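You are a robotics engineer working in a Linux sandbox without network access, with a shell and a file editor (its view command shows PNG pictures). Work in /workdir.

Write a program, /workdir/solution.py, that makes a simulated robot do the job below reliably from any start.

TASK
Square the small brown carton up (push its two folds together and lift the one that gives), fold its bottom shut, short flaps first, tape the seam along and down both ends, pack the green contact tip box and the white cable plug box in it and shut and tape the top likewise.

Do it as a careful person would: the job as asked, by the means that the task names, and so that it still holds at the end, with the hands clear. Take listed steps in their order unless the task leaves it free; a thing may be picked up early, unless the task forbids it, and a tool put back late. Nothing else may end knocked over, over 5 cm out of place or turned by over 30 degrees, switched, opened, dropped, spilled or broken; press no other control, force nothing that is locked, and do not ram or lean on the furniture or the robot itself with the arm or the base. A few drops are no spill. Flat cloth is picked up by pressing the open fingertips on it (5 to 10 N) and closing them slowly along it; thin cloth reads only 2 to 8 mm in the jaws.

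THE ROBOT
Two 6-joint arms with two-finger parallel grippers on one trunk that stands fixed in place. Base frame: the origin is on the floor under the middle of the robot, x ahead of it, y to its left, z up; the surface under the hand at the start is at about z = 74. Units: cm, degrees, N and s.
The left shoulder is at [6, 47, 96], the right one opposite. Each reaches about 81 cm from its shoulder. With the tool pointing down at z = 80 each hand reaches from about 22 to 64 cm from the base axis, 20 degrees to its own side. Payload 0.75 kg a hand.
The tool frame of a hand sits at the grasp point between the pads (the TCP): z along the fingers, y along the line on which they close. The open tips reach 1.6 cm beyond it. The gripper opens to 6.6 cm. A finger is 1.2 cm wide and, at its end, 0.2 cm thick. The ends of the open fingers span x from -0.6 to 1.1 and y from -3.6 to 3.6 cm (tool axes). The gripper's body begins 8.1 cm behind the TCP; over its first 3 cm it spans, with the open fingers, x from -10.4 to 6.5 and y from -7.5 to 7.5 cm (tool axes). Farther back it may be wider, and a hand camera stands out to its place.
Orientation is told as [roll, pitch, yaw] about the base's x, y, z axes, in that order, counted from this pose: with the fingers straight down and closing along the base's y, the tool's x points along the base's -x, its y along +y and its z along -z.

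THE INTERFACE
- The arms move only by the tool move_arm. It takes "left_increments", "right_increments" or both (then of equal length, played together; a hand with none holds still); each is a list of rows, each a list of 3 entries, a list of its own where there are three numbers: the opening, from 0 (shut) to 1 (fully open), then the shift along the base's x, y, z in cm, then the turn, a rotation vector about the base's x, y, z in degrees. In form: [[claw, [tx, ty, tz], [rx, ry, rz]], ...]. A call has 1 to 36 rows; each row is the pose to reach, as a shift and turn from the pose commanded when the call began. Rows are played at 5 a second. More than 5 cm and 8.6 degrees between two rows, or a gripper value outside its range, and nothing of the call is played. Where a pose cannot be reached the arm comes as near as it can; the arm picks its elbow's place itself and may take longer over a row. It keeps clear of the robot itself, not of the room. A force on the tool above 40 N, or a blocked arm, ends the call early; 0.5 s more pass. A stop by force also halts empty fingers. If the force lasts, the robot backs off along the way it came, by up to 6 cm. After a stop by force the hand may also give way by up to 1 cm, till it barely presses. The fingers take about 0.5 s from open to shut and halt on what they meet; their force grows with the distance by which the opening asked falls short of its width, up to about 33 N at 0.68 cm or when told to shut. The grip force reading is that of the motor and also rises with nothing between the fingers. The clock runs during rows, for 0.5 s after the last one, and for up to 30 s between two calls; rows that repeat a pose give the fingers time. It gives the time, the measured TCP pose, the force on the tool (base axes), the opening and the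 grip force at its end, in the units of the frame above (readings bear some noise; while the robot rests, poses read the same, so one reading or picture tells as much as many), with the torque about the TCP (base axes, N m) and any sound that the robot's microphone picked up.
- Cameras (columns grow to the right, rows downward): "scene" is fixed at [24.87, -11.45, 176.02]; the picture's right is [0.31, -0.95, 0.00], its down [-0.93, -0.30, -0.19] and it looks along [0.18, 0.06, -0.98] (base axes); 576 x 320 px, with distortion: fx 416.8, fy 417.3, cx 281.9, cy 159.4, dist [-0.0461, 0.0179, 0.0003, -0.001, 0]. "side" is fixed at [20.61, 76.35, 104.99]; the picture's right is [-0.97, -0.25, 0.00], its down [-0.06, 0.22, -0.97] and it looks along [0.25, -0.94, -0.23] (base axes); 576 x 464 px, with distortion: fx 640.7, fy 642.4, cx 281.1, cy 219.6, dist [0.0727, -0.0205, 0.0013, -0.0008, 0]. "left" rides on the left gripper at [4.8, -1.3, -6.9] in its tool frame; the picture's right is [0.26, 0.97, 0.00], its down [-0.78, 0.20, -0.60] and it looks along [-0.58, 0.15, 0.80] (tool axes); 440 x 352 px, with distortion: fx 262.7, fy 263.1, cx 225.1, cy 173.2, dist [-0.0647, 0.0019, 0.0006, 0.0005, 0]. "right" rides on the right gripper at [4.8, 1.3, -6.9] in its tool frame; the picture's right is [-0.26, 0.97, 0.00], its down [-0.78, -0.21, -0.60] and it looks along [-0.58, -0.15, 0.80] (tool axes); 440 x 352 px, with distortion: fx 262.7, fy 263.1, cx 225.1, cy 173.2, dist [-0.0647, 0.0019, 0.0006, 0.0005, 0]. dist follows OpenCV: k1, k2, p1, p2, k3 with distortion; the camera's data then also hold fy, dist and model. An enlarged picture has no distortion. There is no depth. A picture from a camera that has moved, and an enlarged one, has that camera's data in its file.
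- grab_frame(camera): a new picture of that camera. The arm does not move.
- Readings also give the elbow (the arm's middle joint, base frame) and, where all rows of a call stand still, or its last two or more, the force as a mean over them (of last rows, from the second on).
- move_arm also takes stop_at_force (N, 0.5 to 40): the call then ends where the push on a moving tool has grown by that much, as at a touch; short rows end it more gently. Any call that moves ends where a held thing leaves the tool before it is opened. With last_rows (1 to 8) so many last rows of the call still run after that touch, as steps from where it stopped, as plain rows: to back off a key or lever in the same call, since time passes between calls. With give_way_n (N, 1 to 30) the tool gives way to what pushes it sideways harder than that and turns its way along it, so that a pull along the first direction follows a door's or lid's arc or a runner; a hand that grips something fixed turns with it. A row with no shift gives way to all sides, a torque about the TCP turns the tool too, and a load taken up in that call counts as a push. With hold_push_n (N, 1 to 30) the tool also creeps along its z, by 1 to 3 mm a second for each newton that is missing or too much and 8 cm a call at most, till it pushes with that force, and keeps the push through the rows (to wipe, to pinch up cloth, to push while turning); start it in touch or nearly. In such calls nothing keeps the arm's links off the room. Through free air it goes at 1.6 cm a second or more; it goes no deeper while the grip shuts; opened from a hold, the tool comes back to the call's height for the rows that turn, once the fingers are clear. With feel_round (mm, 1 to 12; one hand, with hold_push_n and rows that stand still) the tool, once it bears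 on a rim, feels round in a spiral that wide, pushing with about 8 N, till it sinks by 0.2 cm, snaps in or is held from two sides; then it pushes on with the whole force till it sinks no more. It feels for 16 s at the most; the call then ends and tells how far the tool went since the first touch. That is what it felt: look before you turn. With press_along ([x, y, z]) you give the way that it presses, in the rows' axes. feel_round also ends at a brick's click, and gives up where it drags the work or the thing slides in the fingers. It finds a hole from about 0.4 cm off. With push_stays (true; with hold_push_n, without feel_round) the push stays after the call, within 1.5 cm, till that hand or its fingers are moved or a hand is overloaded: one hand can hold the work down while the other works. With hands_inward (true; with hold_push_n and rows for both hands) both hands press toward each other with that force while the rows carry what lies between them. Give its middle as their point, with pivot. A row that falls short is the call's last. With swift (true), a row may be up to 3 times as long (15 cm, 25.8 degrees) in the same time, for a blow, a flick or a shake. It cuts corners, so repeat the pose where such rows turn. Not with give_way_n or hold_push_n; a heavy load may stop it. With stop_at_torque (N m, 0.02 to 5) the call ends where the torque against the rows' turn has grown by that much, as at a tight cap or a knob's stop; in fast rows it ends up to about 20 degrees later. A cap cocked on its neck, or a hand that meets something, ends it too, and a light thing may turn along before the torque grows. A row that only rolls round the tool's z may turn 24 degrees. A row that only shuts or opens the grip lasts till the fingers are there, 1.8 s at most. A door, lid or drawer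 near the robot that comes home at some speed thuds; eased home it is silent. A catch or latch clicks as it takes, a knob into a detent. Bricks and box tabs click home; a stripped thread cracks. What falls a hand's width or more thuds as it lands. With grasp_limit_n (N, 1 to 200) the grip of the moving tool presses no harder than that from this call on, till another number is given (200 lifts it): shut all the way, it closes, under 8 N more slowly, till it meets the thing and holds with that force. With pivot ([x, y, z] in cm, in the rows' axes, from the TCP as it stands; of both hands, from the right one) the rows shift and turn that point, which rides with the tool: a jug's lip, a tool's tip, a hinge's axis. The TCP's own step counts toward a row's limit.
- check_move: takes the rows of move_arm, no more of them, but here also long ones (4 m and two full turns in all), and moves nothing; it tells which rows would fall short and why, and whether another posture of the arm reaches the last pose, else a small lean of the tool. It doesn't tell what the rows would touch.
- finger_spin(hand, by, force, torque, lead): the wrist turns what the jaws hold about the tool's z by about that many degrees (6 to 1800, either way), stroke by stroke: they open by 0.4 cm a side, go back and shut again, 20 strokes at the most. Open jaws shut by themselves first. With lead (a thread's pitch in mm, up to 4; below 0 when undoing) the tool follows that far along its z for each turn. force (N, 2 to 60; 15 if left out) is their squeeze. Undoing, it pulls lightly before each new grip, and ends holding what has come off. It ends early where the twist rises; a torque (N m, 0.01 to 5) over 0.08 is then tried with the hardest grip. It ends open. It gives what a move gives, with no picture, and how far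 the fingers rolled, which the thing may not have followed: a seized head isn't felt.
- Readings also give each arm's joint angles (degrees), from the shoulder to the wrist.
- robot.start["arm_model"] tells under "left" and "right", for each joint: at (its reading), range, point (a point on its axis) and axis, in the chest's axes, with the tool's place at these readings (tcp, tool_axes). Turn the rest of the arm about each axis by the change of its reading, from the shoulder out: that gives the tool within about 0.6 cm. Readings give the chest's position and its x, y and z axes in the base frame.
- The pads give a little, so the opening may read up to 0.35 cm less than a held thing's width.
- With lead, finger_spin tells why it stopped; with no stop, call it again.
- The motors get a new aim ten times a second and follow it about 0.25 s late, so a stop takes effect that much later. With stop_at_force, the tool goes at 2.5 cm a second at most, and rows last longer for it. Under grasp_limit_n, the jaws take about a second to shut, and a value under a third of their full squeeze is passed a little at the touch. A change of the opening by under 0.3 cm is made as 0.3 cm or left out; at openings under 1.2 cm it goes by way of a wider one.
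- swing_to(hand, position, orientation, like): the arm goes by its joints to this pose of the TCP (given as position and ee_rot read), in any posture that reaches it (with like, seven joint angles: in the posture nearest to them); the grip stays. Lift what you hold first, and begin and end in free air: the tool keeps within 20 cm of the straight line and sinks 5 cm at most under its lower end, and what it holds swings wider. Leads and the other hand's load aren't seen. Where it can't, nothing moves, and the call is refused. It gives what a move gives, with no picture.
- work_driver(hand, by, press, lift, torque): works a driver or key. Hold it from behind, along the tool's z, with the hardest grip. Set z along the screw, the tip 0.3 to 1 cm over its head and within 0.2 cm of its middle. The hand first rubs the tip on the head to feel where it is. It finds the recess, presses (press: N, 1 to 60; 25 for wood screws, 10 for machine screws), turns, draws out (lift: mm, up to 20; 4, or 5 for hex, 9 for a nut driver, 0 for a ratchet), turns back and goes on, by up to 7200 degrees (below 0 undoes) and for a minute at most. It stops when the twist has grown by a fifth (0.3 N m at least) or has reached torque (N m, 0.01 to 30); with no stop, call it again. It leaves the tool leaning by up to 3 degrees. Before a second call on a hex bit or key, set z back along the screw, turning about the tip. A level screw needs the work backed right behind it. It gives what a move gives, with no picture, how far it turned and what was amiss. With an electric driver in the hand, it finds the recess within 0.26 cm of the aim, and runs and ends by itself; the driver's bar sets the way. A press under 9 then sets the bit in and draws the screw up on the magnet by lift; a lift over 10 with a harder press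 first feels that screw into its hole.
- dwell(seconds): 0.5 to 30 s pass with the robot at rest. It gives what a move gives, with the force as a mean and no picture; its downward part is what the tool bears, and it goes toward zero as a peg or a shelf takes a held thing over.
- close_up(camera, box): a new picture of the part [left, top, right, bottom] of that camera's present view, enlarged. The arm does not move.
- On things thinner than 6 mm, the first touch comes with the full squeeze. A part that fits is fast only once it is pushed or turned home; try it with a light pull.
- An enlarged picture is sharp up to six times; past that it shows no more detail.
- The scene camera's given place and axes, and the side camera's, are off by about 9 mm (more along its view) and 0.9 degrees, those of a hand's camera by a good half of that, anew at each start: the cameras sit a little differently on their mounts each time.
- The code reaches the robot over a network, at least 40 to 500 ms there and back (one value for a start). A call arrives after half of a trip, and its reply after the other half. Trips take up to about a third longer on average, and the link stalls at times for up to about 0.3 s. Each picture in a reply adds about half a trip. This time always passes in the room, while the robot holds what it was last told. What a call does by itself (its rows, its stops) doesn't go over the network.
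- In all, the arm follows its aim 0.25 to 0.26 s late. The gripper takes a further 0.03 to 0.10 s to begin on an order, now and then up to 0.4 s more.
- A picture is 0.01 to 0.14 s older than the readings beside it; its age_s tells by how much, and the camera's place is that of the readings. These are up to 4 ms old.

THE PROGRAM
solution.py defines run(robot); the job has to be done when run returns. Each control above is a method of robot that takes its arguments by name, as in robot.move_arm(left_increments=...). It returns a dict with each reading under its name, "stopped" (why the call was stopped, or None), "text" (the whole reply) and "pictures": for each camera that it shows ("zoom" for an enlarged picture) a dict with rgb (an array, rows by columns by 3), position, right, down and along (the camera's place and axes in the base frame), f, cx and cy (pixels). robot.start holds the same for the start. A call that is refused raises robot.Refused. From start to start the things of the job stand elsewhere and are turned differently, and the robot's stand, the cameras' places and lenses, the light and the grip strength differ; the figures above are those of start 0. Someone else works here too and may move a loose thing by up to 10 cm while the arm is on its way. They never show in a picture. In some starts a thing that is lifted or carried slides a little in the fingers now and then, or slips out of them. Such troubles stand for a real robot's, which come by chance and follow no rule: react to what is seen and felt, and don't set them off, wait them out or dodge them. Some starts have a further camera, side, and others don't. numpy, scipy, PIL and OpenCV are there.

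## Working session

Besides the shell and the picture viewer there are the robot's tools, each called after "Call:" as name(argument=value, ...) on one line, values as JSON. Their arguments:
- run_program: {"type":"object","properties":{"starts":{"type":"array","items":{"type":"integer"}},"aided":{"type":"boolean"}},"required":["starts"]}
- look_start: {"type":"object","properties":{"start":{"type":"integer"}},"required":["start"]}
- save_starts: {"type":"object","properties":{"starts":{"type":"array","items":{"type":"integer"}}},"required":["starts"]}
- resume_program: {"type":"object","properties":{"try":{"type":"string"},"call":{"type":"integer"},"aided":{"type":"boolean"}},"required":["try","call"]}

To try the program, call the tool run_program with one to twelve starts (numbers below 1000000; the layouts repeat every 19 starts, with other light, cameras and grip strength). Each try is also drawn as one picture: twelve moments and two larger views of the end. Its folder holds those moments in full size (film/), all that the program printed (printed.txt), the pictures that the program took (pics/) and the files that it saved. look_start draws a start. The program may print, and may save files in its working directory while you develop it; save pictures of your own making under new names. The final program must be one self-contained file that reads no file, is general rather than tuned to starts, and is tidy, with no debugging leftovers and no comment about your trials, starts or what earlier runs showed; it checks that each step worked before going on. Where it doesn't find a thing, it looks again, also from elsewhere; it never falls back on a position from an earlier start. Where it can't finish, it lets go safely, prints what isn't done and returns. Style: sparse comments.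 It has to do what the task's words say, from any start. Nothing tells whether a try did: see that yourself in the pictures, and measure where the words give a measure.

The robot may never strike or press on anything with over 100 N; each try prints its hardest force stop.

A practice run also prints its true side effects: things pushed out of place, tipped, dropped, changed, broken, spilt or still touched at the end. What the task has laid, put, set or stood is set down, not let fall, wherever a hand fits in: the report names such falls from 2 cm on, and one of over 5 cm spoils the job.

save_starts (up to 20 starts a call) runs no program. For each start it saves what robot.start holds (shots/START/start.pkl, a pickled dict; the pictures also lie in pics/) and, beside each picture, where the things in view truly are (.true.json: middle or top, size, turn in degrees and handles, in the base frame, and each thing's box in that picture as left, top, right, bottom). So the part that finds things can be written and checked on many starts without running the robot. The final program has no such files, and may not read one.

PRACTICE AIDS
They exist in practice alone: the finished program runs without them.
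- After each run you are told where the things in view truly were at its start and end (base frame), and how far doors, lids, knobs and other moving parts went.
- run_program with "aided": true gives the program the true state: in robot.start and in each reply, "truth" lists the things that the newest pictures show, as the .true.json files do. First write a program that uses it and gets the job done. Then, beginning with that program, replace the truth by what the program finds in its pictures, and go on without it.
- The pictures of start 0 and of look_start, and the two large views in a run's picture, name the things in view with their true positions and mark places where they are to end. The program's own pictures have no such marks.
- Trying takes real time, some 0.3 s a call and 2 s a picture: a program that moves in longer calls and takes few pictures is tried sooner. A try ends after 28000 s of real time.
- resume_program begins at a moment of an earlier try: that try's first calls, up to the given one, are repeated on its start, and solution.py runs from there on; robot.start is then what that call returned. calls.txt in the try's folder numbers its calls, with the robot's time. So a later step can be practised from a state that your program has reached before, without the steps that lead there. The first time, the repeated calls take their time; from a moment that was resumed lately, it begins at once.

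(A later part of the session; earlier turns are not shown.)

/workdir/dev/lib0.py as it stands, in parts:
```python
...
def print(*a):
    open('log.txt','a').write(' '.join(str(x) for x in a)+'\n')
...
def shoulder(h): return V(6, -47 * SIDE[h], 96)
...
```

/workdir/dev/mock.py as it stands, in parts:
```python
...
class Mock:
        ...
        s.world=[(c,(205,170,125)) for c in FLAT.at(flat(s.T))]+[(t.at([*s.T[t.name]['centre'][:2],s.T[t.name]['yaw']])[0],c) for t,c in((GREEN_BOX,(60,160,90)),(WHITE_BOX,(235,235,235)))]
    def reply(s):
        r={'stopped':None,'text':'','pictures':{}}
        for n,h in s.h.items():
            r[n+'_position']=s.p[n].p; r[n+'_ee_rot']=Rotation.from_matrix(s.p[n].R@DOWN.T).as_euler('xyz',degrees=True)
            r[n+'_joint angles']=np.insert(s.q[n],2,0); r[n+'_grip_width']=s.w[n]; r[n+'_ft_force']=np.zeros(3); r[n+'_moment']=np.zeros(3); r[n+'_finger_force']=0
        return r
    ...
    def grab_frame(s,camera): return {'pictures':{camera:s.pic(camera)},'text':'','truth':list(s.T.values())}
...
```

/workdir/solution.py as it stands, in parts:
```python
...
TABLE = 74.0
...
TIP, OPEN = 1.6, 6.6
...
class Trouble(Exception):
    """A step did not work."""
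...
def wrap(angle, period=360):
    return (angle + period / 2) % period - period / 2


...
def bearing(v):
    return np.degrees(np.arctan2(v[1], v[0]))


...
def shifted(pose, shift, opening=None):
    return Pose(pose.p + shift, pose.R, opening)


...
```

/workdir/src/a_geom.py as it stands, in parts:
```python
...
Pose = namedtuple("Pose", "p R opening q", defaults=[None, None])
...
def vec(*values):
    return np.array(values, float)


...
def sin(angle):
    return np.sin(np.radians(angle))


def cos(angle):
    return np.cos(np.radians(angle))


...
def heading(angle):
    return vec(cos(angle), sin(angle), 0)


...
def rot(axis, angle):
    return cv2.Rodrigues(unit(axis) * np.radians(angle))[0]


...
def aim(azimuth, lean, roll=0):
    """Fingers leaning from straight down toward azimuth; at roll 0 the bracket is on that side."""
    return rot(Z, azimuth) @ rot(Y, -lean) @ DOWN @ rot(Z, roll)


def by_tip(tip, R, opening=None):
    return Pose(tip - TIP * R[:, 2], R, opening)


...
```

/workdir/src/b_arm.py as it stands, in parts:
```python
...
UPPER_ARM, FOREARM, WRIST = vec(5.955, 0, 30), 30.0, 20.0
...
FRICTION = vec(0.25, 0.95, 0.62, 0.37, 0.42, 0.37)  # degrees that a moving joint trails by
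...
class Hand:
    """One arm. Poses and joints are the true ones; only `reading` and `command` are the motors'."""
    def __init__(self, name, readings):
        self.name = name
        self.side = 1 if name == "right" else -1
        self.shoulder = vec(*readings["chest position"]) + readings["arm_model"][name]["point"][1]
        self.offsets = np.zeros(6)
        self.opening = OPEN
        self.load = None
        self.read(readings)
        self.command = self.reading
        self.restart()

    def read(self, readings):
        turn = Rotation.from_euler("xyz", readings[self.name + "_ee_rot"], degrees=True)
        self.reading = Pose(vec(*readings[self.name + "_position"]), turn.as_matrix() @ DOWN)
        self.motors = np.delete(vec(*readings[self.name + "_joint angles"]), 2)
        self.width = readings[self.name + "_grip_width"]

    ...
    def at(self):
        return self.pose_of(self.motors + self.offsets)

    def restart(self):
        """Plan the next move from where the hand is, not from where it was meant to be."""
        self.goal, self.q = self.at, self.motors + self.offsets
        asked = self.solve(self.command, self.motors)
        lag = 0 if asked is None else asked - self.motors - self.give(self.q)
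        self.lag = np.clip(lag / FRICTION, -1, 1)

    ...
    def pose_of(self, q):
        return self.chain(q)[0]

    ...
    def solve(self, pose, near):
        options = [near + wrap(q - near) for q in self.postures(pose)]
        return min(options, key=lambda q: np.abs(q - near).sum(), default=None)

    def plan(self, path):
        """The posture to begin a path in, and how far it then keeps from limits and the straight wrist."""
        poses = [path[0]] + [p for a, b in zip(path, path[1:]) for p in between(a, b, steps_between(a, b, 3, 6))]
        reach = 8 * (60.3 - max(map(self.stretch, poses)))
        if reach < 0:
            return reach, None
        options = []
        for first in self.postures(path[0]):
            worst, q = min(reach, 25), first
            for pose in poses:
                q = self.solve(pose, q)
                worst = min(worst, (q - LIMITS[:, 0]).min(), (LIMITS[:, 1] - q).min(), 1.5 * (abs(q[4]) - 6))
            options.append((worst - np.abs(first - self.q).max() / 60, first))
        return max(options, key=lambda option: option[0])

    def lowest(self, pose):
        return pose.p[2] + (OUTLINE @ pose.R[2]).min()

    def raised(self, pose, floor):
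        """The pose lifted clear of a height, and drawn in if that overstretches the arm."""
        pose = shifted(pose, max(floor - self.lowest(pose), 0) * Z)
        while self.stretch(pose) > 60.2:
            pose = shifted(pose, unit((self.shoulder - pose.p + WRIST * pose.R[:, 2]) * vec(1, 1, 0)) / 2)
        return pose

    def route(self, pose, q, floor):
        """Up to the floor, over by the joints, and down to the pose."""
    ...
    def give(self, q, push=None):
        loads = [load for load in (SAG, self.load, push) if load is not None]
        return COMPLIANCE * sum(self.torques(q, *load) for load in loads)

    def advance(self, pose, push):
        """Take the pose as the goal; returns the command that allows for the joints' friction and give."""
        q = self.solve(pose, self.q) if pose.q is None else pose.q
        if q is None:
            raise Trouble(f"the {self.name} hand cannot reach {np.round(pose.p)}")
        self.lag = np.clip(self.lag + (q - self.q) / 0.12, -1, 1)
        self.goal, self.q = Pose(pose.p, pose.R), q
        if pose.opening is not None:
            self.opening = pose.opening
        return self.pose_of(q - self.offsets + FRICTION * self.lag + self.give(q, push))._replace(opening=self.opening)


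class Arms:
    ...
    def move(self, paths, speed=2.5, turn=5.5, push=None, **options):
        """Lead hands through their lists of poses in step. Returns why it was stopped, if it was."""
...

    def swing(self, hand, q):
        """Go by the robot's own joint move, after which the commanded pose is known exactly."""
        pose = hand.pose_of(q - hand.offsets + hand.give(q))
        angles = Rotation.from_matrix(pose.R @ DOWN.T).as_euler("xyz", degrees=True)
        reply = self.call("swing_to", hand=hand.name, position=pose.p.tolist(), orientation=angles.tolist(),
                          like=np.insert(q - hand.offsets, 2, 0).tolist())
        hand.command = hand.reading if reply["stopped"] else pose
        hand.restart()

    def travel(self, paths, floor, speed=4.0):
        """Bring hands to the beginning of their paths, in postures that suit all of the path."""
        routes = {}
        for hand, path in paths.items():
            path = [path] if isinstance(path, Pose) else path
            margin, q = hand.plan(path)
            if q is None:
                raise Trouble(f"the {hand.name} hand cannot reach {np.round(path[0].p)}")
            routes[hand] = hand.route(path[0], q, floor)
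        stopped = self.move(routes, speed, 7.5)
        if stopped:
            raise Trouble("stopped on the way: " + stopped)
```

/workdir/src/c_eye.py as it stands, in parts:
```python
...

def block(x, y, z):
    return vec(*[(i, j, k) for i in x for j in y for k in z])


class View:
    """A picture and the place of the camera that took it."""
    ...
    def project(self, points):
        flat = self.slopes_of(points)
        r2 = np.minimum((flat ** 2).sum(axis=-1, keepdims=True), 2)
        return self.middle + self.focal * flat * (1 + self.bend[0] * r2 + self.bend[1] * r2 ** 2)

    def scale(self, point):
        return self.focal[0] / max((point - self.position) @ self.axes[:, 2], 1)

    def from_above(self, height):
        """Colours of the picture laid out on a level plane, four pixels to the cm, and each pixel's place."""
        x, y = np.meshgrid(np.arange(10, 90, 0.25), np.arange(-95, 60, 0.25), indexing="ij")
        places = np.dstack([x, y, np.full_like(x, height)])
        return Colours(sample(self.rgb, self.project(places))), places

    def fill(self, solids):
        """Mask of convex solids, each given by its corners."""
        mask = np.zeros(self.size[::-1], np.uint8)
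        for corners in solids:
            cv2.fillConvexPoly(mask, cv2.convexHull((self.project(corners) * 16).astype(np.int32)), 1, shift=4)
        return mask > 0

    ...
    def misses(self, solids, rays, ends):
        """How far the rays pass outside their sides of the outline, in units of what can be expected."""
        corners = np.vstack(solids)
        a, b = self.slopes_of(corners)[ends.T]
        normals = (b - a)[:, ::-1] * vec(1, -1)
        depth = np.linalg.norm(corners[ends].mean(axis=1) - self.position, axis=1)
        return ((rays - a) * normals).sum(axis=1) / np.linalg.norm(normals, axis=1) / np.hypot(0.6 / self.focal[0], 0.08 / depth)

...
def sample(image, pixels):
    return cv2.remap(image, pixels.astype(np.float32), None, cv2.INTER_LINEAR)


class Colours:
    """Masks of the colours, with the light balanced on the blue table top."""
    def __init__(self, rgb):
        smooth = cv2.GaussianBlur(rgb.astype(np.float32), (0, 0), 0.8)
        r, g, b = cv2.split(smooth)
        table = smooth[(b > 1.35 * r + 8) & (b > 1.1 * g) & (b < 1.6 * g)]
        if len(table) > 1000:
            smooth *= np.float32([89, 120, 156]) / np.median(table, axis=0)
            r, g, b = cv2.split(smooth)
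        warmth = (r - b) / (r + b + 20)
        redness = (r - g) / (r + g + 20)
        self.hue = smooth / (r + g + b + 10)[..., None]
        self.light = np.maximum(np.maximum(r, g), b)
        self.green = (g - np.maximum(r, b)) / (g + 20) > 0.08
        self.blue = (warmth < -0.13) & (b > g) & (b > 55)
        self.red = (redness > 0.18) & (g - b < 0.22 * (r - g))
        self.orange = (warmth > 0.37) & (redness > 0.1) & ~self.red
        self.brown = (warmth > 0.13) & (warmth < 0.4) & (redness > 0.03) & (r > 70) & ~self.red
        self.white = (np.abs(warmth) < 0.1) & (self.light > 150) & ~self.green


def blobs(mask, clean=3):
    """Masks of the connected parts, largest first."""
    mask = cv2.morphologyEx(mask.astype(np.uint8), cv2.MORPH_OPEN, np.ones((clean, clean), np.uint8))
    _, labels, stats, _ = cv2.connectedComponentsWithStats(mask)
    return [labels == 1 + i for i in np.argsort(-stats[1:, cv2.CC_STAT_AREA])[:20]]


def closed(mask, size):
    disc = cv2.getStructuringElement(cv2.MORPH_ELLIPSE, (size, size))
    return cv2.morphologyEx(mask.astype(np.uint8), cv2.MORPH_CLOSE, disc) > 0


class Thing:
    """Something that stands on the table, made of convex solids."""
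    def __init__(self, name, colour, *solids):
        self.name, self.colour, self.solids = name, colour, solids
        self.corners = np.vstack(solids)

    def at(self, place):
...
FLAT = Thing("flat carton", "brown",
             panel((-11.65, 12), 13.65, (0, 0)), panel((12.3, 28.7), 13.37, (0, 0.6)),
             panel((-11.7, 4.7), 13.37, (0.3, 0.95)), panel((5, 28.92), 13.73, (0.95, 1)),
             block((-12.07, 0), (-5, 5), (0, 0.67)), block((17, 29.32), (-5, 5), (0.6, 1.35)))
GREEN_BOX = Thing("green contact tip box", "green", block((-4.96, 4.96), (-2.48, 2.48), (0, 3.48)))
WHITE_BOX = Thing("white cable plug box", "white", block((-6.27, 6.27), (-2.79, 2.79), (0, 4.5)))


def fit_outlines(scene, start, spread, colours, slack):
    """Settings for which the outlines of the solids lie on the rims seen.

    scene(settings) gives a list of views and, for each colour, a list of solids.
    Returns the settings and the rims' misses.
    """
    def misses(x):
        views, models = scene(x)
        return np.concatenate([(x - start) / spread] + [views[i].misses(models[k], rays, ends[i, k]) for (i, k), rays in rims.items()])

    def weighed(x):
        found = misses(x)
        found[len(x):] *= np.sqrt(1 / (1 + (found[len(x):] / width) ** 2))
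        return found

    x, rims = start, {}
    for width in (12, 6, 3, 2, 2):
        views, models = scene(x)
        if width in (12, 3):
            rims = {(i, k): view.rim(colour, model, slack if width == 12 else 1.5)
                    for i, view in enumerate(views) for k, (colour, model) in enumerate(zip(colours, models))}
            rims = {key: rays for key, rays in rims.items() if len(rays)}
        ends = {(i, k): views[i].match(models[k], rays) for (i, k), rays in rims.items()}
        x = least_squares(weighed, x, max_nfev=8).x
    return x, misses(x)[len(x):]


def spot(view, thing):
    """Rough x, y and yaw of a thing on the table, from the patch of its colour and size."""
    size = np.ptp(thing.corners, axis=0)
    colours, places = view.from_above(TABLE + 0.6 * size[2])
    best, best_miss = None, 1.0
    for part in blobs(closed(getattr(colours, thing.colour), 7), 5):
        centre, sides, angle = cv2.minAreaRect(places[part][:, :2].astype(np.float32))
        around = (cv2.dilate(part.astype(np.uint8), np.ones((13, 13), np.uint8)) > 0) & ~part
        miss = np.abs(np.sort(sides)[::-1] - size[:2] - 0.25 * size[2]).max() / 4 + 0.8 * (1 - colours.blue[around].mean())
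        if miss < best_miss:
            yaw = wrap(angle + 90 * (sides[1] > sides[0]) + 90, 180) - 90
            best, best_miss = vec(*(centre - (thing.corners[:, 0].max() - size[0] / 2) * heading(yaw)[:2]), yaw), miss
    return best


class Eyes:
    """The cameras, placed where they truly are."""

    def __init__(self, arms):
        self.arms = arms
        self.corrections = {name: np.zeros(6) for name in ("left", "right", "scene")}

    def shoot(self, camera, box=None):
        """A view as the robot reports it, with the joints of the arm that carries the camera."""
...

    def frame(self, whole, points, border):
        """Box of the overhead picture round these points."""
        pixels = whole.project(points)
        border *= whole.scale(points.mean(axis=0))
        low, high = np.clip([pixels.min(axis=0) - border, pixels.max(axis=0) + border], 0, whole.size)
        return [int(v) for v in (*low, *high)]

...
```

```bash
cd /workdir; cat > /tmp/feas.py <<'E'
exec(open('/workdir/dev/env.py').read())
import itertools
from multiprocessing import Pool
for h in (HL,HR): h.q=np.zeros(6)
def m(h,opts):
    best=-99
    for p in opts:
        r,q=h.plan(p); r+=0 if q is None else np.abs(q).max()/60
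        best=max(best,r)
        if best>14: break
    return best
def study(a_):
    x,y,yaw=a_; a=heading(yaw); u=heading(yaw+90); out={}
    for nm,zh in (('b',92.65),('t',84.3)):
        c=vec(x,y,zh); o=[]
        SH=[(-3,7,40),(3.5,4.2,40),(3.2,-4.5,33)]
        for h in (HL,HR):
            o.append(m(h,[[by_tip(c+h.side*a*(11.9-d)+Z*z,aim(yaw+(180 if h is HR else 0)+dl,l)) for d,z,l in SH] for dl in (0,-15,15)]))
        for side in (1,-1):
            def A(phi,lean,back=0):
                M=rot(a,phi*side); R=aim(yaw,lean); return Pose(c+side*8.55*u+M@(-9.3*a+Z*6-R[:,2]*back),M@R)
            o.append(m(HL,[[A(0,l,6),A(0,l),A(40,l),A(78,l),A(40,l),A(40,l,6)] for l in (75,85,65,95)]))
        o.append(m(HR,[[by_tip(c-lat*u+s*a+Z*z,R) for s,z in ((-5.5,5),(-5.5,-1.7),(5.5,5),(5.5,-1.7))] for lat,R in ((3.5,rot(u,10)@aim(yaw+270,0)),(1.5,aim(yaw+180,35)))]))
        o.append(m(HR,[[by_tip(c+5*a-u*(8.5-6.5*sin(t))+Z*6.5*cos(t),aim(yaw+90+dl,45)) for t in (0,45,90)] for dl in (0,20)]))
        o.append(m(HL,[[by_tip(c-s*a+u*(5.05-6*sin(t))+Z*6*cos(t),aim(yaw,45)) for t in (10,50,90)] for s in (3,6)]))
        s=-a; w=np.cross(Z,s)
        def gun(al,z,ph):
            G=rot(w,ph)@np.column_stack([-Z,-s,w]); return Pose(c+s*al+Z*z+G@vec(-18.35,3.3,-.9),G@aim(0,25,180))
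        o.append(m(HR,[[gun(*t) for t in ((-16,2,p),(-16,-5,p),(-13.5,-5,p),(-13.5,1,p),(-8,1.7,15),(8,1.7,20),(12,1.7,56),(14,-5,56),(14,-5,40))] for p in (12,3,20)]))
        o.append(m(HL,[[by_tip(c+9*s+6.5*u,aim(yaw+dl,55))] for dl in (-35,-20)]))
        out[nm]=o
    o=[]
    for h in (HL,HR):
        def C(th,sg,r0):
            z=87.6+(79.3-87.6)*th/180+11*sin(th)**.5*(0<th<180); M=rot(a,sg*th)
            R=aim(yaw+(180 if h is HR else 0),90-25*cos(th),180); return by_tip(vec(x,y,z)+h.side*12.3*a,M@R)
        o.append([m(h,[[C(t,sg,0) for t in range(0,181,15)]]) for sg in (1,-1)])
    out['f']=list(np.array(o)[:,np.argmax(np.min(o,0))])
    c=vec(x,y,0)
    out['p']=[m(HL,[[Pose(c+lat*sg*u+Z*z,rot(a,-tl*sg)@aim(yaw,ln)) for z in (97,78.5)] for sg in (1,-1) for ln in (20,10)]) for lat,tl in ((4.5,24),(-1.2,0))]
    return a_,out
if __name__=='__main__':
    grid=list(itertools.product((38,43,48),range(-24,1,4),range(-75,-29,7)))
    R=Pool(2).map(study,grid); pickle.dump(R,open('/tmp/feas.pkl','wb'))
    print('shortL shortR far near press foldR foldL gun anchor | top | clampL R | pack')
    for x in (38,43,48):
        for (g,o) in sorted([r for r in R if r[0][0]==x],key=lambda r:-min(min(v) for v in r[1].values()))[:5]: print(g,' | '.join(' '.join(f'{v:3.0f}' for v in o[k]) for k in 'btfp'))
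E
time python3 /tmp/feas.py
```

```text
shortL shortR far near press foldR foldL gun anchor | top | clampL R | pack
(38, -8, -54)  25  25  25  25  25  13  23  10  25 |  14  25  25  25  25   7   7  11  25 |   6   9 |   6   2
(38, -8, -47)  25  16  25  25  25  24  25  10  25 |  20  24  25  25  25  18  16  -2  25 |  19  -2 |  15   2
(38, -8, -61)  25  25  25  25  25  22  21  -9  25 |  21  25  25  25  25  17   3  -3  25 |  -3  -6 |  -2   1
(38, -4, -54)  25  25  25  25  25  18  17  -9  25 |  20  25  25  25  25  10   0  -3  25 |   2   6 |  18  20
(38, -4, -47)  25  25  25  25  25  21  24   3  25 |  25  20  25  25  25  13  10   3  25 |  13 -13 |  21  20
(43, -8, -61)  25  25  25  25  25  18  25 -11  25 |  19  25  25  25  25  10   9  -5  25 |   6 -10 | -16 -18
(43, -8, -54)  25  25  25  25  25  21  25   3  25 |  17  20  25  25  25  13   9   3  25 |  -0 -13 | -21 -19
(43, -4, -54)  25  23  25  25  23  16  20  -9  25 |  19  23  25  25  22   8   1  -4  25 |  -5 -22 |   0   6
(43, -8, -47)  25   6  25  25  22  25  25  14  25 |  22  21  25  25  22  23  15  -7  25 |  14 -41 |  -9 -18
(43, 0, -54)  25  12  25  25   2  22  15 -41  25 |  17  18  25  25  15   9  -4 -36  25 | -29 -33 |  16  21
(48, -8, -61)  25  21  25  25  19  17  25 -16  25 |  25  22  24  23  21   7  18 -10  22 | -12 -24 | -32 -40
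(48, -4, -61)  25  13  25  25   1  23  25 -47  25 |  22  19  25  25  15  10  14 -42  25 |  -5 -31 |  -5 -16
(48, -8, -68)  25  20  25  25  25  25  25 -49  22 |  25  21  23  21  23  15  25 -44  15 |  10   1 | -21 -40
(48, -8, -54)  25  -5  25  25   5  25  25   9  25 |  21  13  24  24  16  18  15  -2  25 | -35 -52 | -44 -41
(48, -4, -54)  25 -13  25  25  -9  17  25 -13  25 |  18   4  25  25   8  14   8  -7  25 | -26 -60 | -17 -17
real	0m6.853s
user	0m13.119s
sys	0m0.052s
```

```bash
cd /workdir
python3 - <<'E'
s=open('/workdir/src/b_arm.py').read()
s=s.replace("        self.offsets = np.zeros(6)\n","        self.offsets, self.bias = np.zeros(6), np.zeros(6)\n")
s=s.replace("asked - self.motors - self.give(self.q)","asked - self.motors - self.bias - self.give(self.q)")
s=s.replace("return self.pose_of(q - self.offsets + FRICTION * self.lag + self.give(q, push))._replace(opening=self.opening)","asked = q - self.offsets + self.bias + FRICTION * self.lag + self.give(q, push)\n        return self.pose_of(asked)._replace(opening=self.opening)")
s=s.replace("    def swing(self, hand, q):",'''    def settle(self, *hands, within=0.2):
        """Work off what the hands miss their goals by. For free air only."""
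        for _ in range(2):
            off = [hand for hand in hands if np.linalg.norm(hand.at.p - hand.goal.p) > within]
            if not off:
                return
            for hand in off:
                miss = np.clip(hand.q - hand.motors - hand.offsets, -1.5, 1.5)
                hand.bias, hand.q = hand.bias + miss, hand.q - miss
            self.move({hand: [hand.goal] * 2 for hand in off})

    def grip(self, hand, opening):
        self.move({hand: [hand.goal._replace(opening=opening)] * 4})
        return hand.width

    def swing(self, hand, q):''')
s=s.replace("            routes[hand] = hand.route(path[0], q, floor)\n","            routes[hand], hand.bias = hand.route(path[0], q, floor), np.zeros(6)\n")
s=s.replace("    def lowest(self, pose):",'''    def choose(self, paths, enough=10):
        """The first of the paths that suits the arm well, or else the one that suits it best."""
        best, best_margin = None, 0
        for path in paths:
            margin = self.plan(path)[0]
            if margin > enough:
                return path
            if margin > best_margin:
                best, best_margin = path, margin
        if best is None:
            raise Trouble(f"the {self.name} hand cannot reach its work")
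        return best

    def lowest(self, pose):''')
s=s.replace("            options.append((worst - np.abs(first - self.q).max() / 60, first))\n        return max(options, key=lambda option: option[0])","            options.append((worst, first))\n        return max(options, key=lambda option: min(option[0], 15) - np.abs(option[1] - self.q).max() / 40)")
s=s.replace("            margin, q = hand.plan(path)\n","            q = hand.plan(path)[1]\n")
open('/workdir/src/b_arm.py','w').write(s)

s=open('/workdir/src/c_eye.py').read()
a=s.index("    def from_above("); b=s.index("    def fill(")
s=s[:a]+'''    def from_above(self, height):
        """Colours of the picture, laid out on the map at this height."""
        return Colours(sample(self.rgb, self.project(MAP + height * Z)))

'''+s[b:]
s=s.replace('''def block(x, y, z):
    return vec(*[(i, j, k) for i in x for j in y for k in z])
''','''PER_CM = 3
MAP = np.dstack(np.meshgrid(np.arange(10, 85, 1 / PER_CM), np.arange(-95, 55, 1 / PER_CM), 0, indexing="ij"))


def block(x, y, z):
    return vec(*[(i, j, k) for i in x for j in y for k in z])


def drum(radius, z):
    return vec(*[radius * heading(angle) + k * Z for angle in range(0, 360, 15) for k in z])


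def footprint(solids, border=0.0, origin=MAP[0, 0], shape=MAP.shape[:2]):
    """Mask on the map of convex solids seen from above."""
    mask = np.zeros(shape, np.uint8)
    for corners in solids:
        pixels = (corners - origin)[:, 1::-1] * PER_CM * 16
        cv2.fillConvexPoly(mask, cv2.convexHull(pixels.astype(np.int32)), 1, shift=4)
    return cv2.distanceTransform(1 - mask, cv2.DIST_L2, 3) <= border * PER_CM


def stencil(solids, border=0.0):
    """Footprint about the origin, to be slid over the map."""
    reach = int(np.linalg.norm(np.vstack(solids)[:, :2], axis=1).max() + border + 1)
    return footprint(solids, border, vec(-reach, -reach, 0), (2 * reach * PER_CM + 1,) * 2)


def share(mask, shape):
    """For each place on the map, how much of the stencil the mask covers."""
    return cv2.filter2D(mask.astype(np.float32), -1, (shape / shape.sum()).astype(np.float32), borderType=cv2.BORDER_CONSTANT)
''')
s=s.replace("        self.brown =","        self.fiery = self.red | self.orange\n        self.brown =")
s=s.replace('''WHITE_BOX = Thing("white cable plug box", "white", block((-6.27, 6.27), (-2.79, 2.79), (0, 4.5)))
''','''WHITE_BOX = Thing("white cable plug box", "white", block((-6.27, 6.27), (-2.79, 2.79), (0, 4.5)))
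GUN = Thing("tape gun", "fiery", drum(5.3, (0.5, 5.3)), block((-18.4, -5.6), (-3.9, -1.7), (1.2, 4.6)))
''')
s=s.replace('''        self.corners = np.vstack(solids)
''','''        self.size = np.ptp(np.vstack(solids), axis=0)
''')
s=s.replace("Returns the settings and the rims' misses.","Returns the settings, how unsure each is, and the share of the rims that fit.")
s=s.replace("        x = least_squares(weighed, x, max_nfev=8).x\n    return x, misses(x)[len(x):]","        fit = least_squares(weighed, x, max_nfev=8)\n        x = fit.x\n    fitting = np.abs(misses(x)[len(x):]) < 3\n    return x, np.sqrt(np.diag(np.linalg.inv(fit.jac.T @ fit.jac))), fitting.sum() / (len(fitting) + 1)")
a=s.index("def spot("); b=s.index("class Eyes")
s=s[:a]+'''def spot(view, thing, yaws, near=None):
    """Rough x, y and yaw of a thing, where a patch of its colour and shape lies on the table."""
    colours = view.from_above(TABLE + 0.6 * thing.size[2])
    inside = getattr(colours, thing.colour)
    best, top = None, 0.55
    for yaw in yaws:
        solids = thing.at((0, 0, yaw))
        around = stencil(solids, 2.5)
        core = np.pad(stencil(solids), (len(around) - len(stencil(solids))) // 2)
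        score = share(inside, core) + share(0.4 * colours.blue - 0.6 * inside, around & ~core)
        if near is not None:
            score[np.linalg.norm(MAP[..., :2] - near[:2], axis=2) > 16] = 0
        if score.max() > top:
            best, top = vec(*MAP.reshape(-1, 3)[score.argmax()][:2], yaw), score.max()
    return best


'''+s[b:]
a=s.index("    def frame(")
s=s[:a]+'''    def view(self, camera):
        return self.place(self.shoot(camera))

    def shoot_round(self, solids, border=5.0):
        """An enlarged overhead picture of these solids."""
        whole, corners = self.place(self.overhead), np.vstack(solids)
        pixels = whole.project(corners)
        border *= whole.scale(corners.mean(axis=0))
        low = np.clip(pixels.min(axis=0) - border, 0, vec(*whole.size) - 30)
        high = np.clip(pixels.max(axis=0) + border, low + 30, whole.size)
        return self.shoot("scene", [int(v) for v in (*low, *high)])

    def locate(self, thing, guess, views, slack=2.5):
        """Exact place of a thing that lies near the guess, or None."""
        place, unsure, fitting = fit_outlines(lambda x: (views, [thing.at(x)]), guess, vec(3, 3, 12, 5)[:len(guess)],
                                              [thing.colour], slack)
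        return place if fitting > 0.7 and unsure[:2].max() < 0.2 and unsure[2] < 1.5 else None

    def calibrate(self, shots, places):
        """Find the joint offsets and camera mounts that explain all outlines of the things at once."""
        def scene(x):
            self.arms.left.offsets, self.arms.right.offsets = x[:6], x[6:12]
            self.corrections = dict(zip(self.corrections, x[12:30].reshape(3, 6)))
            return [self.place(shot) for shot in shots], [thing.at(p) for thing, p in zip(places, x[30:].reshape(-1, 3))]

        spread = np.concatenate([[0.3, 0.25, 0.25, 1, 0.75, 1] * 2, [0.15, 0.15, 0.15, 0.12, 0.12, 0.2] * 2,
                                 [0.25, 0.25, 0.25, 0.25, 0.25, 0.45], [10] * 3 * len(places)])
        x, unsure, fitting = fit_outlines(scene, np.concatenate([np.zeros(30), *places.values()]), spread,
                                          [thing.colour for thing in places], 5)
        scene(x)
        places.update(zip(places, x[30:].reshape(-1, 3)))
        return fitting > 0.93 and unsure[[0, 1, 2, 3, 4, 6, 7, 8, 9, 10]].max() < 0.2


'''
s=s.replace('''for name in ("left", "right", "scene")}
''','''for name in ("left", "right", "scene")}
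        self.overhead = "scene", View(arms.robot.start["pictures"]["scene"]), None
''')
open('/workdir/src/c_eye.py','w').write(s)
E
cat > src/d_job.py <<'E'
# ---------------------------------------------------------------- the job

BOXES = (WHITE_BOX, GREEN_BOX)
YAWS = {FLAT: range(-130, -49, 4), GREEN_BOX: range(-90, 90, 9), WHITE_BOX: range(-90, 90, 9), GUN: range(-60, 61, 6)}
# Hand-camera views for calibration: azimuth from the arm's own, lean, roll, distance.
SURVEY = {"left": [(-60, 55, -120, 34), (-50, 45, 165, 34), (-20, 35, -75, 34), (0, 15, -60, 28), (50, 25, 0, 34), (20, 55, -135, 34)],
          "right": [(-90, 45, -135, 34), (-30, 50, -120, 34), (-60, 0, -150, 28), (90, 45, 120, 34), (30, 55, 165, 34), (10, 40, -150, 28)]}


def on_table(place, height=0.0):
    return vec(place[0], place[1], TABLE + height)


def looking(point, R, distance):
    """Pose from which the hand's camera sees the point between the open fingers."""
    return Pose(point - R @ (distance * vec(-0.42, 0, 0.9) + vec(4.8, 0, -6.9)), R, OPEN)


class Job:
    def __init__(self, robot):
        self.arms = Arms(robot)
        self.eyes = Eyes(self.arms)
        self.left, self.right = self.arms.left, self.arms.right
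        self.places = {}

    # ------------------------------------------------------------ looking about

    def rest(self, *hands, floor=95):
        self.arms.travel({hand: Pose(vec(24, -55 * hand.side, 110), aim(0, 10), OPEN) for hand in hands}, floor)

    def search(self, thing):
        """Find a thing anywhere on the table: from overhead, then with the hands' cameras."""
        last = self.places.get(thing)
        guess = spot(self.eyes.view("scene"), thing, YAWS[thing], last)
        if guess is not None:
            place = self.eyes.locate(thing, guess, [self.eyes.place(self.eyes.shoot_round(thing.at(guess)))])
            if place is not None:
                return place
        hand = self.left if thing in BOXES else self.right
        for ahead, aside in ((42, 0), (45, 20), (42, -15), (45, 40)):
            point = vec(ahead, hand.shoulder[1] + aside * hand.side, TABLE)
            self.arms.travel({hand: looking(point, aim(bearing(point - hand.shoulder), 10), 42)}, 95)
            view = self.eyes.view(hand.name)
            guess = spot(view, thing, YAWS[thing], last)
            place = None if guess is None else self.eyes.locate(thing, guess, [view])
            if place is not None:
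                return place
        raise Trouble(f"cannot find the {thing.name}")

    def glance(self, thing, hand=None):
        """Bring a thing's place up to date. False if it is no longer where it was."""
        last = self.places[thing]
        views = [self.eyes.view(hand.name)] if hand else []
        for _ in range(2):
            place = self.eyes.locate(thing, last, views) if views else None
            if place is not None or len(views) > bool(hand):
                break
            views.append(self.eyes.place(self.eyes.shoot_round(thing.at(last))))
        if place is None:
            self.rest(self.left, self.right)
            self.places[thing] = self.search(thing)
            return False
        self.places[thing] = place
        return np.linalg.norm(place[:2] - last[:2]) < 1.2 and abs(place[2] - last[2]) < 6

    def survey(self):
        for hand in (self.left, self.right):
            self.arms.swing(hand, hand.solve(shifted(hand.goal, 3 * Z), hand.q))
        self.rest(self.left, self.right)
        for _ in range(3):
            self.places = {thing: self.search(thing) for thing in (FLAT, *BOXES)}
            if self.calibrate():
                break
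        else:
            raise Trouble("the hands' cameras do not agree with the overhead one")
        self.places[GUN] = self.search(GUN)
        self.rest(self.left, self.right)
        self.lay_out()

    def calibrate(self):
        shots = [self.eyes.shoot_round(thing.at(place)) for thing, place in self.places.items()]
        flat, along = on_table(self.places[FLAT]), heading(self.places[FLAT][2])
        middles = {self.left: (flat - 12 * along + sum(on_table(self.places[box]) for box in BOXES)) / 3,
                   self.right: flat + 8.5 * along}
        for hand, middle in middles.items():
            for azimuth, lean, roll, distance in SURVEY[hand.name]:
                R = aim(bearing(middle - hand.shoulder) + hand.side * azimuth, lean, hand.side * roll)
                pose = hand.raised(looking(middle, R, distance), 88)
                if hand.plan([pose])[0] > 3:
                    self.arms.travel({hand: pose}, 88)
                    shots.append(self.eyes.shoot(hand.name))
            self.rest(hand, floor=90)
        agreed = self.eyes.calibrate(shots, self.places)
        self.left.restart()
        self.right.restart()
        return agreed

    def lay_out(self):
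        """Choose where on the table each stage of the work is done."""
        view = self.eyes.view("scene")
        colours = view.from_above(TABLE)
        taken = view.fill([solid for thing in (FLAT, *BOXES) for solid in thing.at(self.places[thing])])
        covered = cv2.dilate(sample(taken.astype(np.uint8), view.project(MAP + TABLE * Z)), np.ones((7, 7), np.uint8)) > 0
        top = blobs(closed(colours.blue | covered, 7), 7)[0]
        middle = top[:, (MAP[0, :, 1] > -45) & (MAP[0, :, 1] < 25)]
        self.edge = np.percentile(MAP[middle.argmax(axis=0), 0, 0][middle.any(axis=0)], 30)
        self.free = (top | colours.white) & (MAP[..., 0] > self.edge + 1) & (MAP[..., 0] < self.edge + 34)

        x = max(42, self.edge + 12)
        gun_side = np.vstack(GUN.at(self.places[GUN]))[:, 1].max()
        in_reach = self.left.shoulder[1] - 7.4 - np.sqrt(58.5 ** 2 - (x - self.left.shoulder[0]) ** 2)
        self.flat_place = vec(x, max(gun_side + 54, in_reach) - 12, -90)
        x = max(39, self.edge + 11)
        self.work_place = vec(x, -10, -52)
        self.pack_place = vec(x, max(-10, self.left.shoulder[1] - np.sqrt(61 ** 2 - (x - self.left.shoulder[0]) ** 2)), -58)

    # ------------------------------------------------------------ boxes

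    def box_grips(self, box, place, leans, tilts=(0,)):
        for tilt in tilts:
            for lean in leans:
                for yaw in sorted((place[2], place[2] + 180), key=lambda yaw: abs(wrap(yaw + 35))):
                    R = rot(heading(yaw), tilt) @ aim(yaw, lean)
                    yield Pose(on_table(place, box.size[2] - 0.9), R, OPEN)

    def pick_box(self, box, leans, tilts=(0,)):
        """Take a box by its long sides; returns the grip."""
        hand = self.left
        for _ in range(5):
            def plan():
                return hand.choose([shifted(grip, 8 * Z, OPEN), grip] for grip in self.box_grips(box, self.places[box], leans, tilts))

            self.arms.travel({hand: plan()}, 82)
            if not self.glance(box, hand):
                continue
            grip = min(self.box_grips(box, self.places[box], leans, tilts), key=lambda g: np.abs(g.R - hand.goal.R).sum())
            self.arms.move({hand: shifted(grip, 3 * Z)})
            self.arms.settle(hand)
            self.arms.move({hand: grip}, 1.0)
            if hand.at.p[2] - grip.p[2] < 0.8 and abs(self.arms.grip(hand, 0) - box.size[1]) < 0.5:
                hand.load = (2 * Z, np.zeros(3))
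                return grip
            self.arms.grip(hand, OPEN)
            self.arms.move({hand: shifted(grip, 8 * Z)})
        raise Trouble(f"cannot take hold of the {box.name}")

    def room_for(self, box):
        """The nearest place where a box is out of the way and easy to pack from."""
        flat = np.vstack(FLAT.at(self.places[FLAT]) + FLAT.at(self.flat_place))
        squaring = Thing("", "", block((-18, 30), (-14, 14), (0,)), block((-25, 0), (-3.5, 3.5), (0,))).at(self.flat_place)
        working = [drum(17, (0,)) + on_table(self.work_place)] + TUBE.at(self.pack_place)
        others = [other.at(self.places[other])[0] for other in BOXES if other is not box]
        blocked = ~self.free | footprint([flat] + squaring + working + others, 1.0)
        x, y, yaw = self.places[box]
        moves = np.hypot(MAP[..., 0] - x, MAP[..., 1] - y)
        length, width = box.size[:2] / 2
        options = []
        for turned in (yaw, *range(-90, 90, 15)):
            grip = next(self.box_grips(box, (0, 0, turned), [20]))
            reach = np.linalg.norm(MAP + grip.p - WRIST * grip.R[:, 2] - self.left.shoulder, axis=2)
            needs = Thing("", "", box.solids[0], block((-2, 2), (-width - 1.7, width + 1.7), (0,))).at((0, 0, turned))
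            cost = moves + abs(wrap(turned - yaw, 180)) / 20 + 400 * share(blocked, stencil(needs, 0.4)) + 100 * (reach > 58)
            options.append((cost.min(), vec(*MAP.reshape(-1, 3)[cost.argmin()][:2], turned)))
        return min(options, key=lambda option: option[0])[1]

    def clear_boxes(self):
        hand = self.left
        for _ in range(3):
            for box in sorted(BOXES, key=lambda box: -self.places[box][1]):
                room = self.room_for(box)
                if np.linalg.norm(room[:2] - self.places[box][:2]) < 1.5 and abs(wrap(room[2] - self.places[box][2], 180)) < 20:
                    continue
                grip = self.pick_box(box, (0, 15, 25), (0, 8, -8, 15, -15, 22, -22))
                lean = np.degrees(np.arccos(np.clip(-grip.R[2, 0] * 0 + np.hypot(*grip.R[:2, 0]), 0, 1)))
                path = hand.choose([shifted(grip, 6 * Z), shifted(down, 6 * Z), shifted(down, -0.2 * Z)]
                                   for down in self.box_grips(box, self.room_for(box), [lean]))
                self.arms.move({hand: path[:2]})
                self.arms.move({hand: path[2]}, 1.0)
                hand.load = None
                self.arms.grip(hand, OPEN)
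                self.arms.move({hand: path[1]})
                self.places[box] = vec(*path[2].p[:2], bearing(path[2].R[:, 1]) - 90)
                self.glance(box, hand)
        self.rest(hand, floor=88)

    # ------------------------------------------------------------ squaring up

    def slide_flat(self):
        """Press on the flat carton with the open fingertips and slide it to its place."""
        hand = self.right

        def pressing(place, lean, height):
            return by_tip(on_table(place, height) + 14 * heading(place[2]), aim(place[2] + 180, lean), OPEN)

        for _ in range(5):
            start, end = self.places[FLAT], self.flat_place
            if np.abs(start - end)[:2].max() < 1.2 and abs(start[2] - end[2]) < 3:
                return
            way = [start + (end - start) * part for part in np.linspace(0, 1, 5)]
            path = hand.choose([pressing(start, lean, 6)] + [pressing(place, lean, 1.1) for place in way] for lean in (0, 15, 30))
            self.arms.travel({hand: path}, 82)
            if not self.glance(FLAT):
                continue
            self.arms.move({hand: shifted(path[1], 1.5 * Z)})
            self.arms.move({hand: path[1:]}, 1.0, 3, push={hand: (-5 * Z, TIP * Z)})
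            self.arms.move({hand: shifted(path[-1], 6 * Z)})
            self.places[FLAT] = end
            self.glance(FLAT)
        raise Trouble("cannot slide the flat carton into place")

    def square_up(self):
        left, right = self.left, self.right
        for _ in range(4):
            self.slide_flat()
            x, y, yaw = self.places[FLAT]
            along = heading(yaw)
            near_fold, hinge = on_table((x, y)) - 12.07 * along, on_table((x, y)) + 12.3 * along

            def stop(lean, back=0.0, up=0.0):
                R = aim(yaw, lean)
                return Pose(near_fold - back * along + (up + 0.1) * Z - R @ vec(0.6 * (lean < 0) + 0.5, 0, TIP), R, 4.0)

            def pusher(angle, back=0.0, up=0.0):
                fold = hinge + 17 * (cos(angle) * along + sin(angle) * Z)
                return by_tip(fold + (back + 0.6) * along + (up + 0.2) * Z, aim(yaw + 180, 20), 4.0)

            self.arms.travel({left: [stop(15, 2, 5), stop(15), stop(50)], right: [pusher(0, 2, 5), pusher(0), pusher(40)]}, 82)
            if not self.glance(FLAT):
                continue
            self.arms.move({left: stop(15, 1.5, 1), right: pusher(0, 1.5, 1)})
            self.arms.settle(left, right)
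            self.arms.move({left: stop(15, 1.5), right: pusher(0, 1.5)}, 1.0)
            probe("down")
            for force in (5, 15, 22, 28):
                push = {left: (force * along, TIP * Z), right: (-force * along, TIP * Z)}
                self.arms.move({left: [stop(15)] * 2, right: [pusher(0)] * 2}, 1.0, push=push)
                probe(force)
            for angle, force in ((4, 26), (8, 20), (15, 12), (25, 8), (40, 5)):
                push = {left: (force * along, TIP * Z), right: (-force * along, TIP * Z)}
                self.arms.move({left: [stop(15)] * 2, right: [pusher(angle, 0, -0.5)] * 2}, 1.0, push=push)
                probe((angle, force), True)
            return


TUBE = Thing("carton", "brown", block((-12.35, 12.35), (-8.75, 8.75), (0, 27.1)))
E
cat > src/dev_head.py <<'E'
# ---- dev
import json, pickle, base64, time, traceback, zlib
np.set_printoptions(precision=2, suppress=True, linewidth=200)
MOCK=globals().get('MOCK',False)
def log(*a):
    open('log.txt','a').write(' '.join(f'{x:.2f}' if isinstance(x,(float,np.floating)) else str(x) for x in a)+'\n')
class Spy:
    "counts calls, logs odd replies"
    def __init__(s,robot,n=0): s.r=robot; s.n=n; s.start=robot.start; s.Refused=robot.Refused; s.truth=robot.start.get('truth'); s.last={}
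    def __getattr__(s,name):
        if name.startswith('__'): raise AttributeError(name)
        def f(**kw):
            try: r=getattr(s.r,name)(**kw)
            except s.r.Refused as e:
                log('  refused',name,str(e)[:200]); s.n+=1; raise
            s.n+=1
            if r.get('truth'): s.truth=r['truth']
            if name in('move_arm','swing_to','dwell'):
                s.last=r
                extra=[l for l in r['text'].split('\n') if l and not l.startswith(('clock','left_','right_','chest','left joints','right joints','stops so far'))]
                if extra: log('  >>',s.n,' | '.join(extra)[:200])
            return r
        return f
def things(t):
    if isinstance(t,dict): t=t.get('things',t)
    return {x['name'].replace('small brown carton','c').replace(' bottom flap','B').replace(' top flap','T').replace(' wall','W').replace('c ','').strip():x for x in t or []}
def tell(t,skip=('shirt','cloth','leaflet','box','gun','rag','towel','inside')):
    T=things(t); W=[T[n]['now'] if n!='backW' else 180-T[n]['now'] for n in ('leftW','rightW','backW') if n in T]
    return (f'W{W[0]:.1f} ' if W else '')+' '.join(f"{n}:{x['now']:.0f}" if 'now' in x else f"{n}:{x.get('centre',x.get('top'))} y{x.get('yaw')} t{x.get('tilt')}" for n,x in sorted(T.items()) if not any(k in n for k in skip) and abs(x.get('now',2))>1.5 and n[-1]!='W')
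JOB=None
def errs(h): return f"{h.name[0]}{h.at.p-h.goal.p}"
def probe(tag,pic=False,cam='scene'):
    r=JOB.arms.robot
    if pic: r.grab_frame(camera=cam)
    log('  ',r.n,tag,errs(JOB.left),errs(JOB.right),tell(r.truth) if pic else '')
_travel=Arms.travel
def _travel2(self,paths,*a,**k):
    _travel(self,paths,*a,**k)
    for h in paths:
        d=np.abs(h.q-h.motors-h.offsets).max()
        if d>4: log('  !! posture',self.robot.n,h.name,h.q,h.motors)
Arms.travel=_travel2
_cal=Eyes.calibrate
def _cal2(self,shots,places):
    pickle.dump({'shots':[(s[0],{k:v for k,v in s[1].__dict__.items() if k!='colours'},s[2]) for s in shots],'places':list(places.values())},open('cal.pkl','wb'))
    ok=_cal(self,shots,places); log('  cal',ok,len(shots),self.arms.left.offsets,self.arms.right.offsets); return ok
Eyes.calibrate=_cal2
TN={'flat carton':'c','tape gun':'red tape gun'}
_loc=Eyes.locate
def _loc2(self,thing,guess,views,*a,**k):
    p=_loc(self,thing,guess,views,*a,**k); t=things(self.arms.robot.truth).get(TN.get(thing.name,thing.name)); e=''
    if t and p is not None and 'centre' in t:
        c=vec(*t['centre'])+(rot(Z,t['yaw'])@vec(3.45,1.07,0) if thing is GUN else 0); e=np.r_[p[:2]-c[:2],wrap(p[2]-t['yaw'],180)]
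    log('  see',self.arms.robot.n,thing.name[:5],p if p is not None else f'None near {guess}',e); return p
Eyes.locate=_loc2
NAMED={n:v for n,v in globals().items() if isinstance(v,Thing)}
def dump(job):
    hs=[{k:(tuple(v) if isinstance(v,Pose) else v) for k,v in h.__dict__.items()} for h in (job.left,job.right)]
    o=job.eyes.overhead[1]; o={k:(v[:1,:1] if k=='rgb' else v) for k,v in o.__dict__.items() if k!='colours'}
    inv={v:n for n,v in NAMED.items()}
    d={k:v for k,v in job.__dict__.items() if k not in('arms','eyes','left','right','places')}
    return zlib.compress(pickle.dumps((hs,job.eyes.corrections,o,{inv[t]:p for t,p in job.places.items()},d,job.arms.robot.n)))
def restore(robot,b):
    hs,cor,o,pl,d,n=pickle.loads(zlib.decompress(b)); job=Job.__new__(Job); job.__dict__.update(d); job.places={NAMED[k]:v for k,v in pl.items()}
    A=job.arms=Arms.__new__(Arms); A.robot=Spy(robot,n); A.heard=''
    for x in hs:
        h=Hand.__new__(Hand); h.__dict__.update({k:(Pose(*v) if k in('reading','command','goal') else v) for k,v in x.items()}); setattr(A,h.name,h); setattr(job,h.name,h)
    E=job.eyes=Eyes.__new__(Eyes); E.arms=A; E.corrections=cor; v=View.__new__(View); v.__dict__.update(o); E.overhead=('scene',v,None); return job
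def mark(name):
    open(f'state_{name}.bin','wb').write(dump(JOB)); log('MARK',name,JOB.arms.robot.n)
def run(robot):
    global JOB
    JOB=restore(robot,base64.b64decode(STATE)) if STATE else Job(Spy(robot))
    try:
        for i,s in enumerate(STEPS):
            t0=time.process_time(); eval(s if '(' in s else s+'()',globals(),{n:getattr(JOB,n) for n in dir(JOB)})
            mark(''.join(c for c in s if c.isalnum() or c=='_'))
            if s=='survey': log('  lay',JOB.edge,JOB.flat_place,JOB.work_place,JOB.pack_place)
    except Exception as e: log('FAILED',traceback.format_exc()[-500:] if not isinstance(e,Trouble) else str(e))
E
cat > dev/build.sh <<'E'
#!/bin/bash
# build.sh "step step ..." [rundir mark] ; extra dev code in /tmp/extra.py
cd /workdir
{ cat src/[a-z]_*.py src/dev_head.py; [ -f /tmp/extra.py ] && cat /tmp/extra.py
python3 - "$@" <<'P'
import sys,base64,glob
print('STEPS =',sys.argv[1].split())
if len(sys.argv)>2:
    d=glob.glob('runs/'+sys.argv[2])[0]; print('STATE =',base64.b64encode(open(f'{d}/state_{sys.argv[3]}.bin','rb').read()))
    sys.stderr.write(f"resume {d} call {[l for l in open(d+'/log.txt') if l.startswith('MARK '+sys.argv[3]+' ')][-1].split()[2]}\n")
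else: print('STATE = None')
P
} > solution.py; python3 -m py_compile solution.py
E
rm -f /tmp/extra.py
python3 - <<'E'
s=open('/workdir/dev/mock.py').read()
s=s.replace("    def reply(s):","""        g=s.T.get('red tape gun') or {'centre':[46,-55,77],'yaw':5}; c=vec(*g['centre'])+rot(Z,g['yaw'])@vec(3.45,1.07,0)
        s.world+=[(k,(200,50,50)) for k in GUN.at([c[0],c[1],g['yaw']])]
    def reply(s):""")
open('/workdir/dev/mock.py','w').write(s)
E
dev/build.sh "survey clear_boxes square_up"; time python3 dev/mock.py 13 | cut -c1-200
```

```text
  see 5 flat  [ 49.5  -30.1  -81.98] [0.   0.   0.02]
  see 7 white [ 55.     2.5  -80.97] [0.   0.   0.03]
  see 9 green [37.1  -3.1  66.98] [ 0.    0.   -0.02]
  cal True 15 [-0.01  0.01  0.    0.01 -0.01  0.06] [ 0.09 -0.05  0.03  0.02 -0.07 -0.1 ]
  see 41 tape  [ 52.15 -67.67  -6.94] [0.1  0.18 0.06]
MARK survey 43
  lay 10.00 [ 42.   -18.51 -90.  ] [ 39. -10. -52.] [ 39.   -4.3 -58. ]
  see 45 white [ 55.     2.44 -80.78] [ 0.   -0.06  0.22]
  see 54 white None near [ 55.     2.44 -80.78] 
  see 55 white [ 54.97   2.48 -80.76] [-0.03 -0.02  0.24]
  see 64 white None near [ 54.97   2.48 -80.76] 
  see 65 white [ 54.97   2.48 -80.78] [-0.03 -0.02  0.22]
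  see 74 white None near [ 54.97   2.48 -80.78] 
  see 75 white [ 54.97   2.48 -80.77] [-0.03 -0.02  0.23]
  see 84 white None near [ 54.97   2.48 -80.77] 
  see 85 white [ 54.97   2.48 -80.78] [-0.03 -0.02  0.22]
FAILED cannot take hold of the white cable plug box
== 13 rows 534

real	0m4.973s
user	0m7.432s
sys	0m0.138s
```

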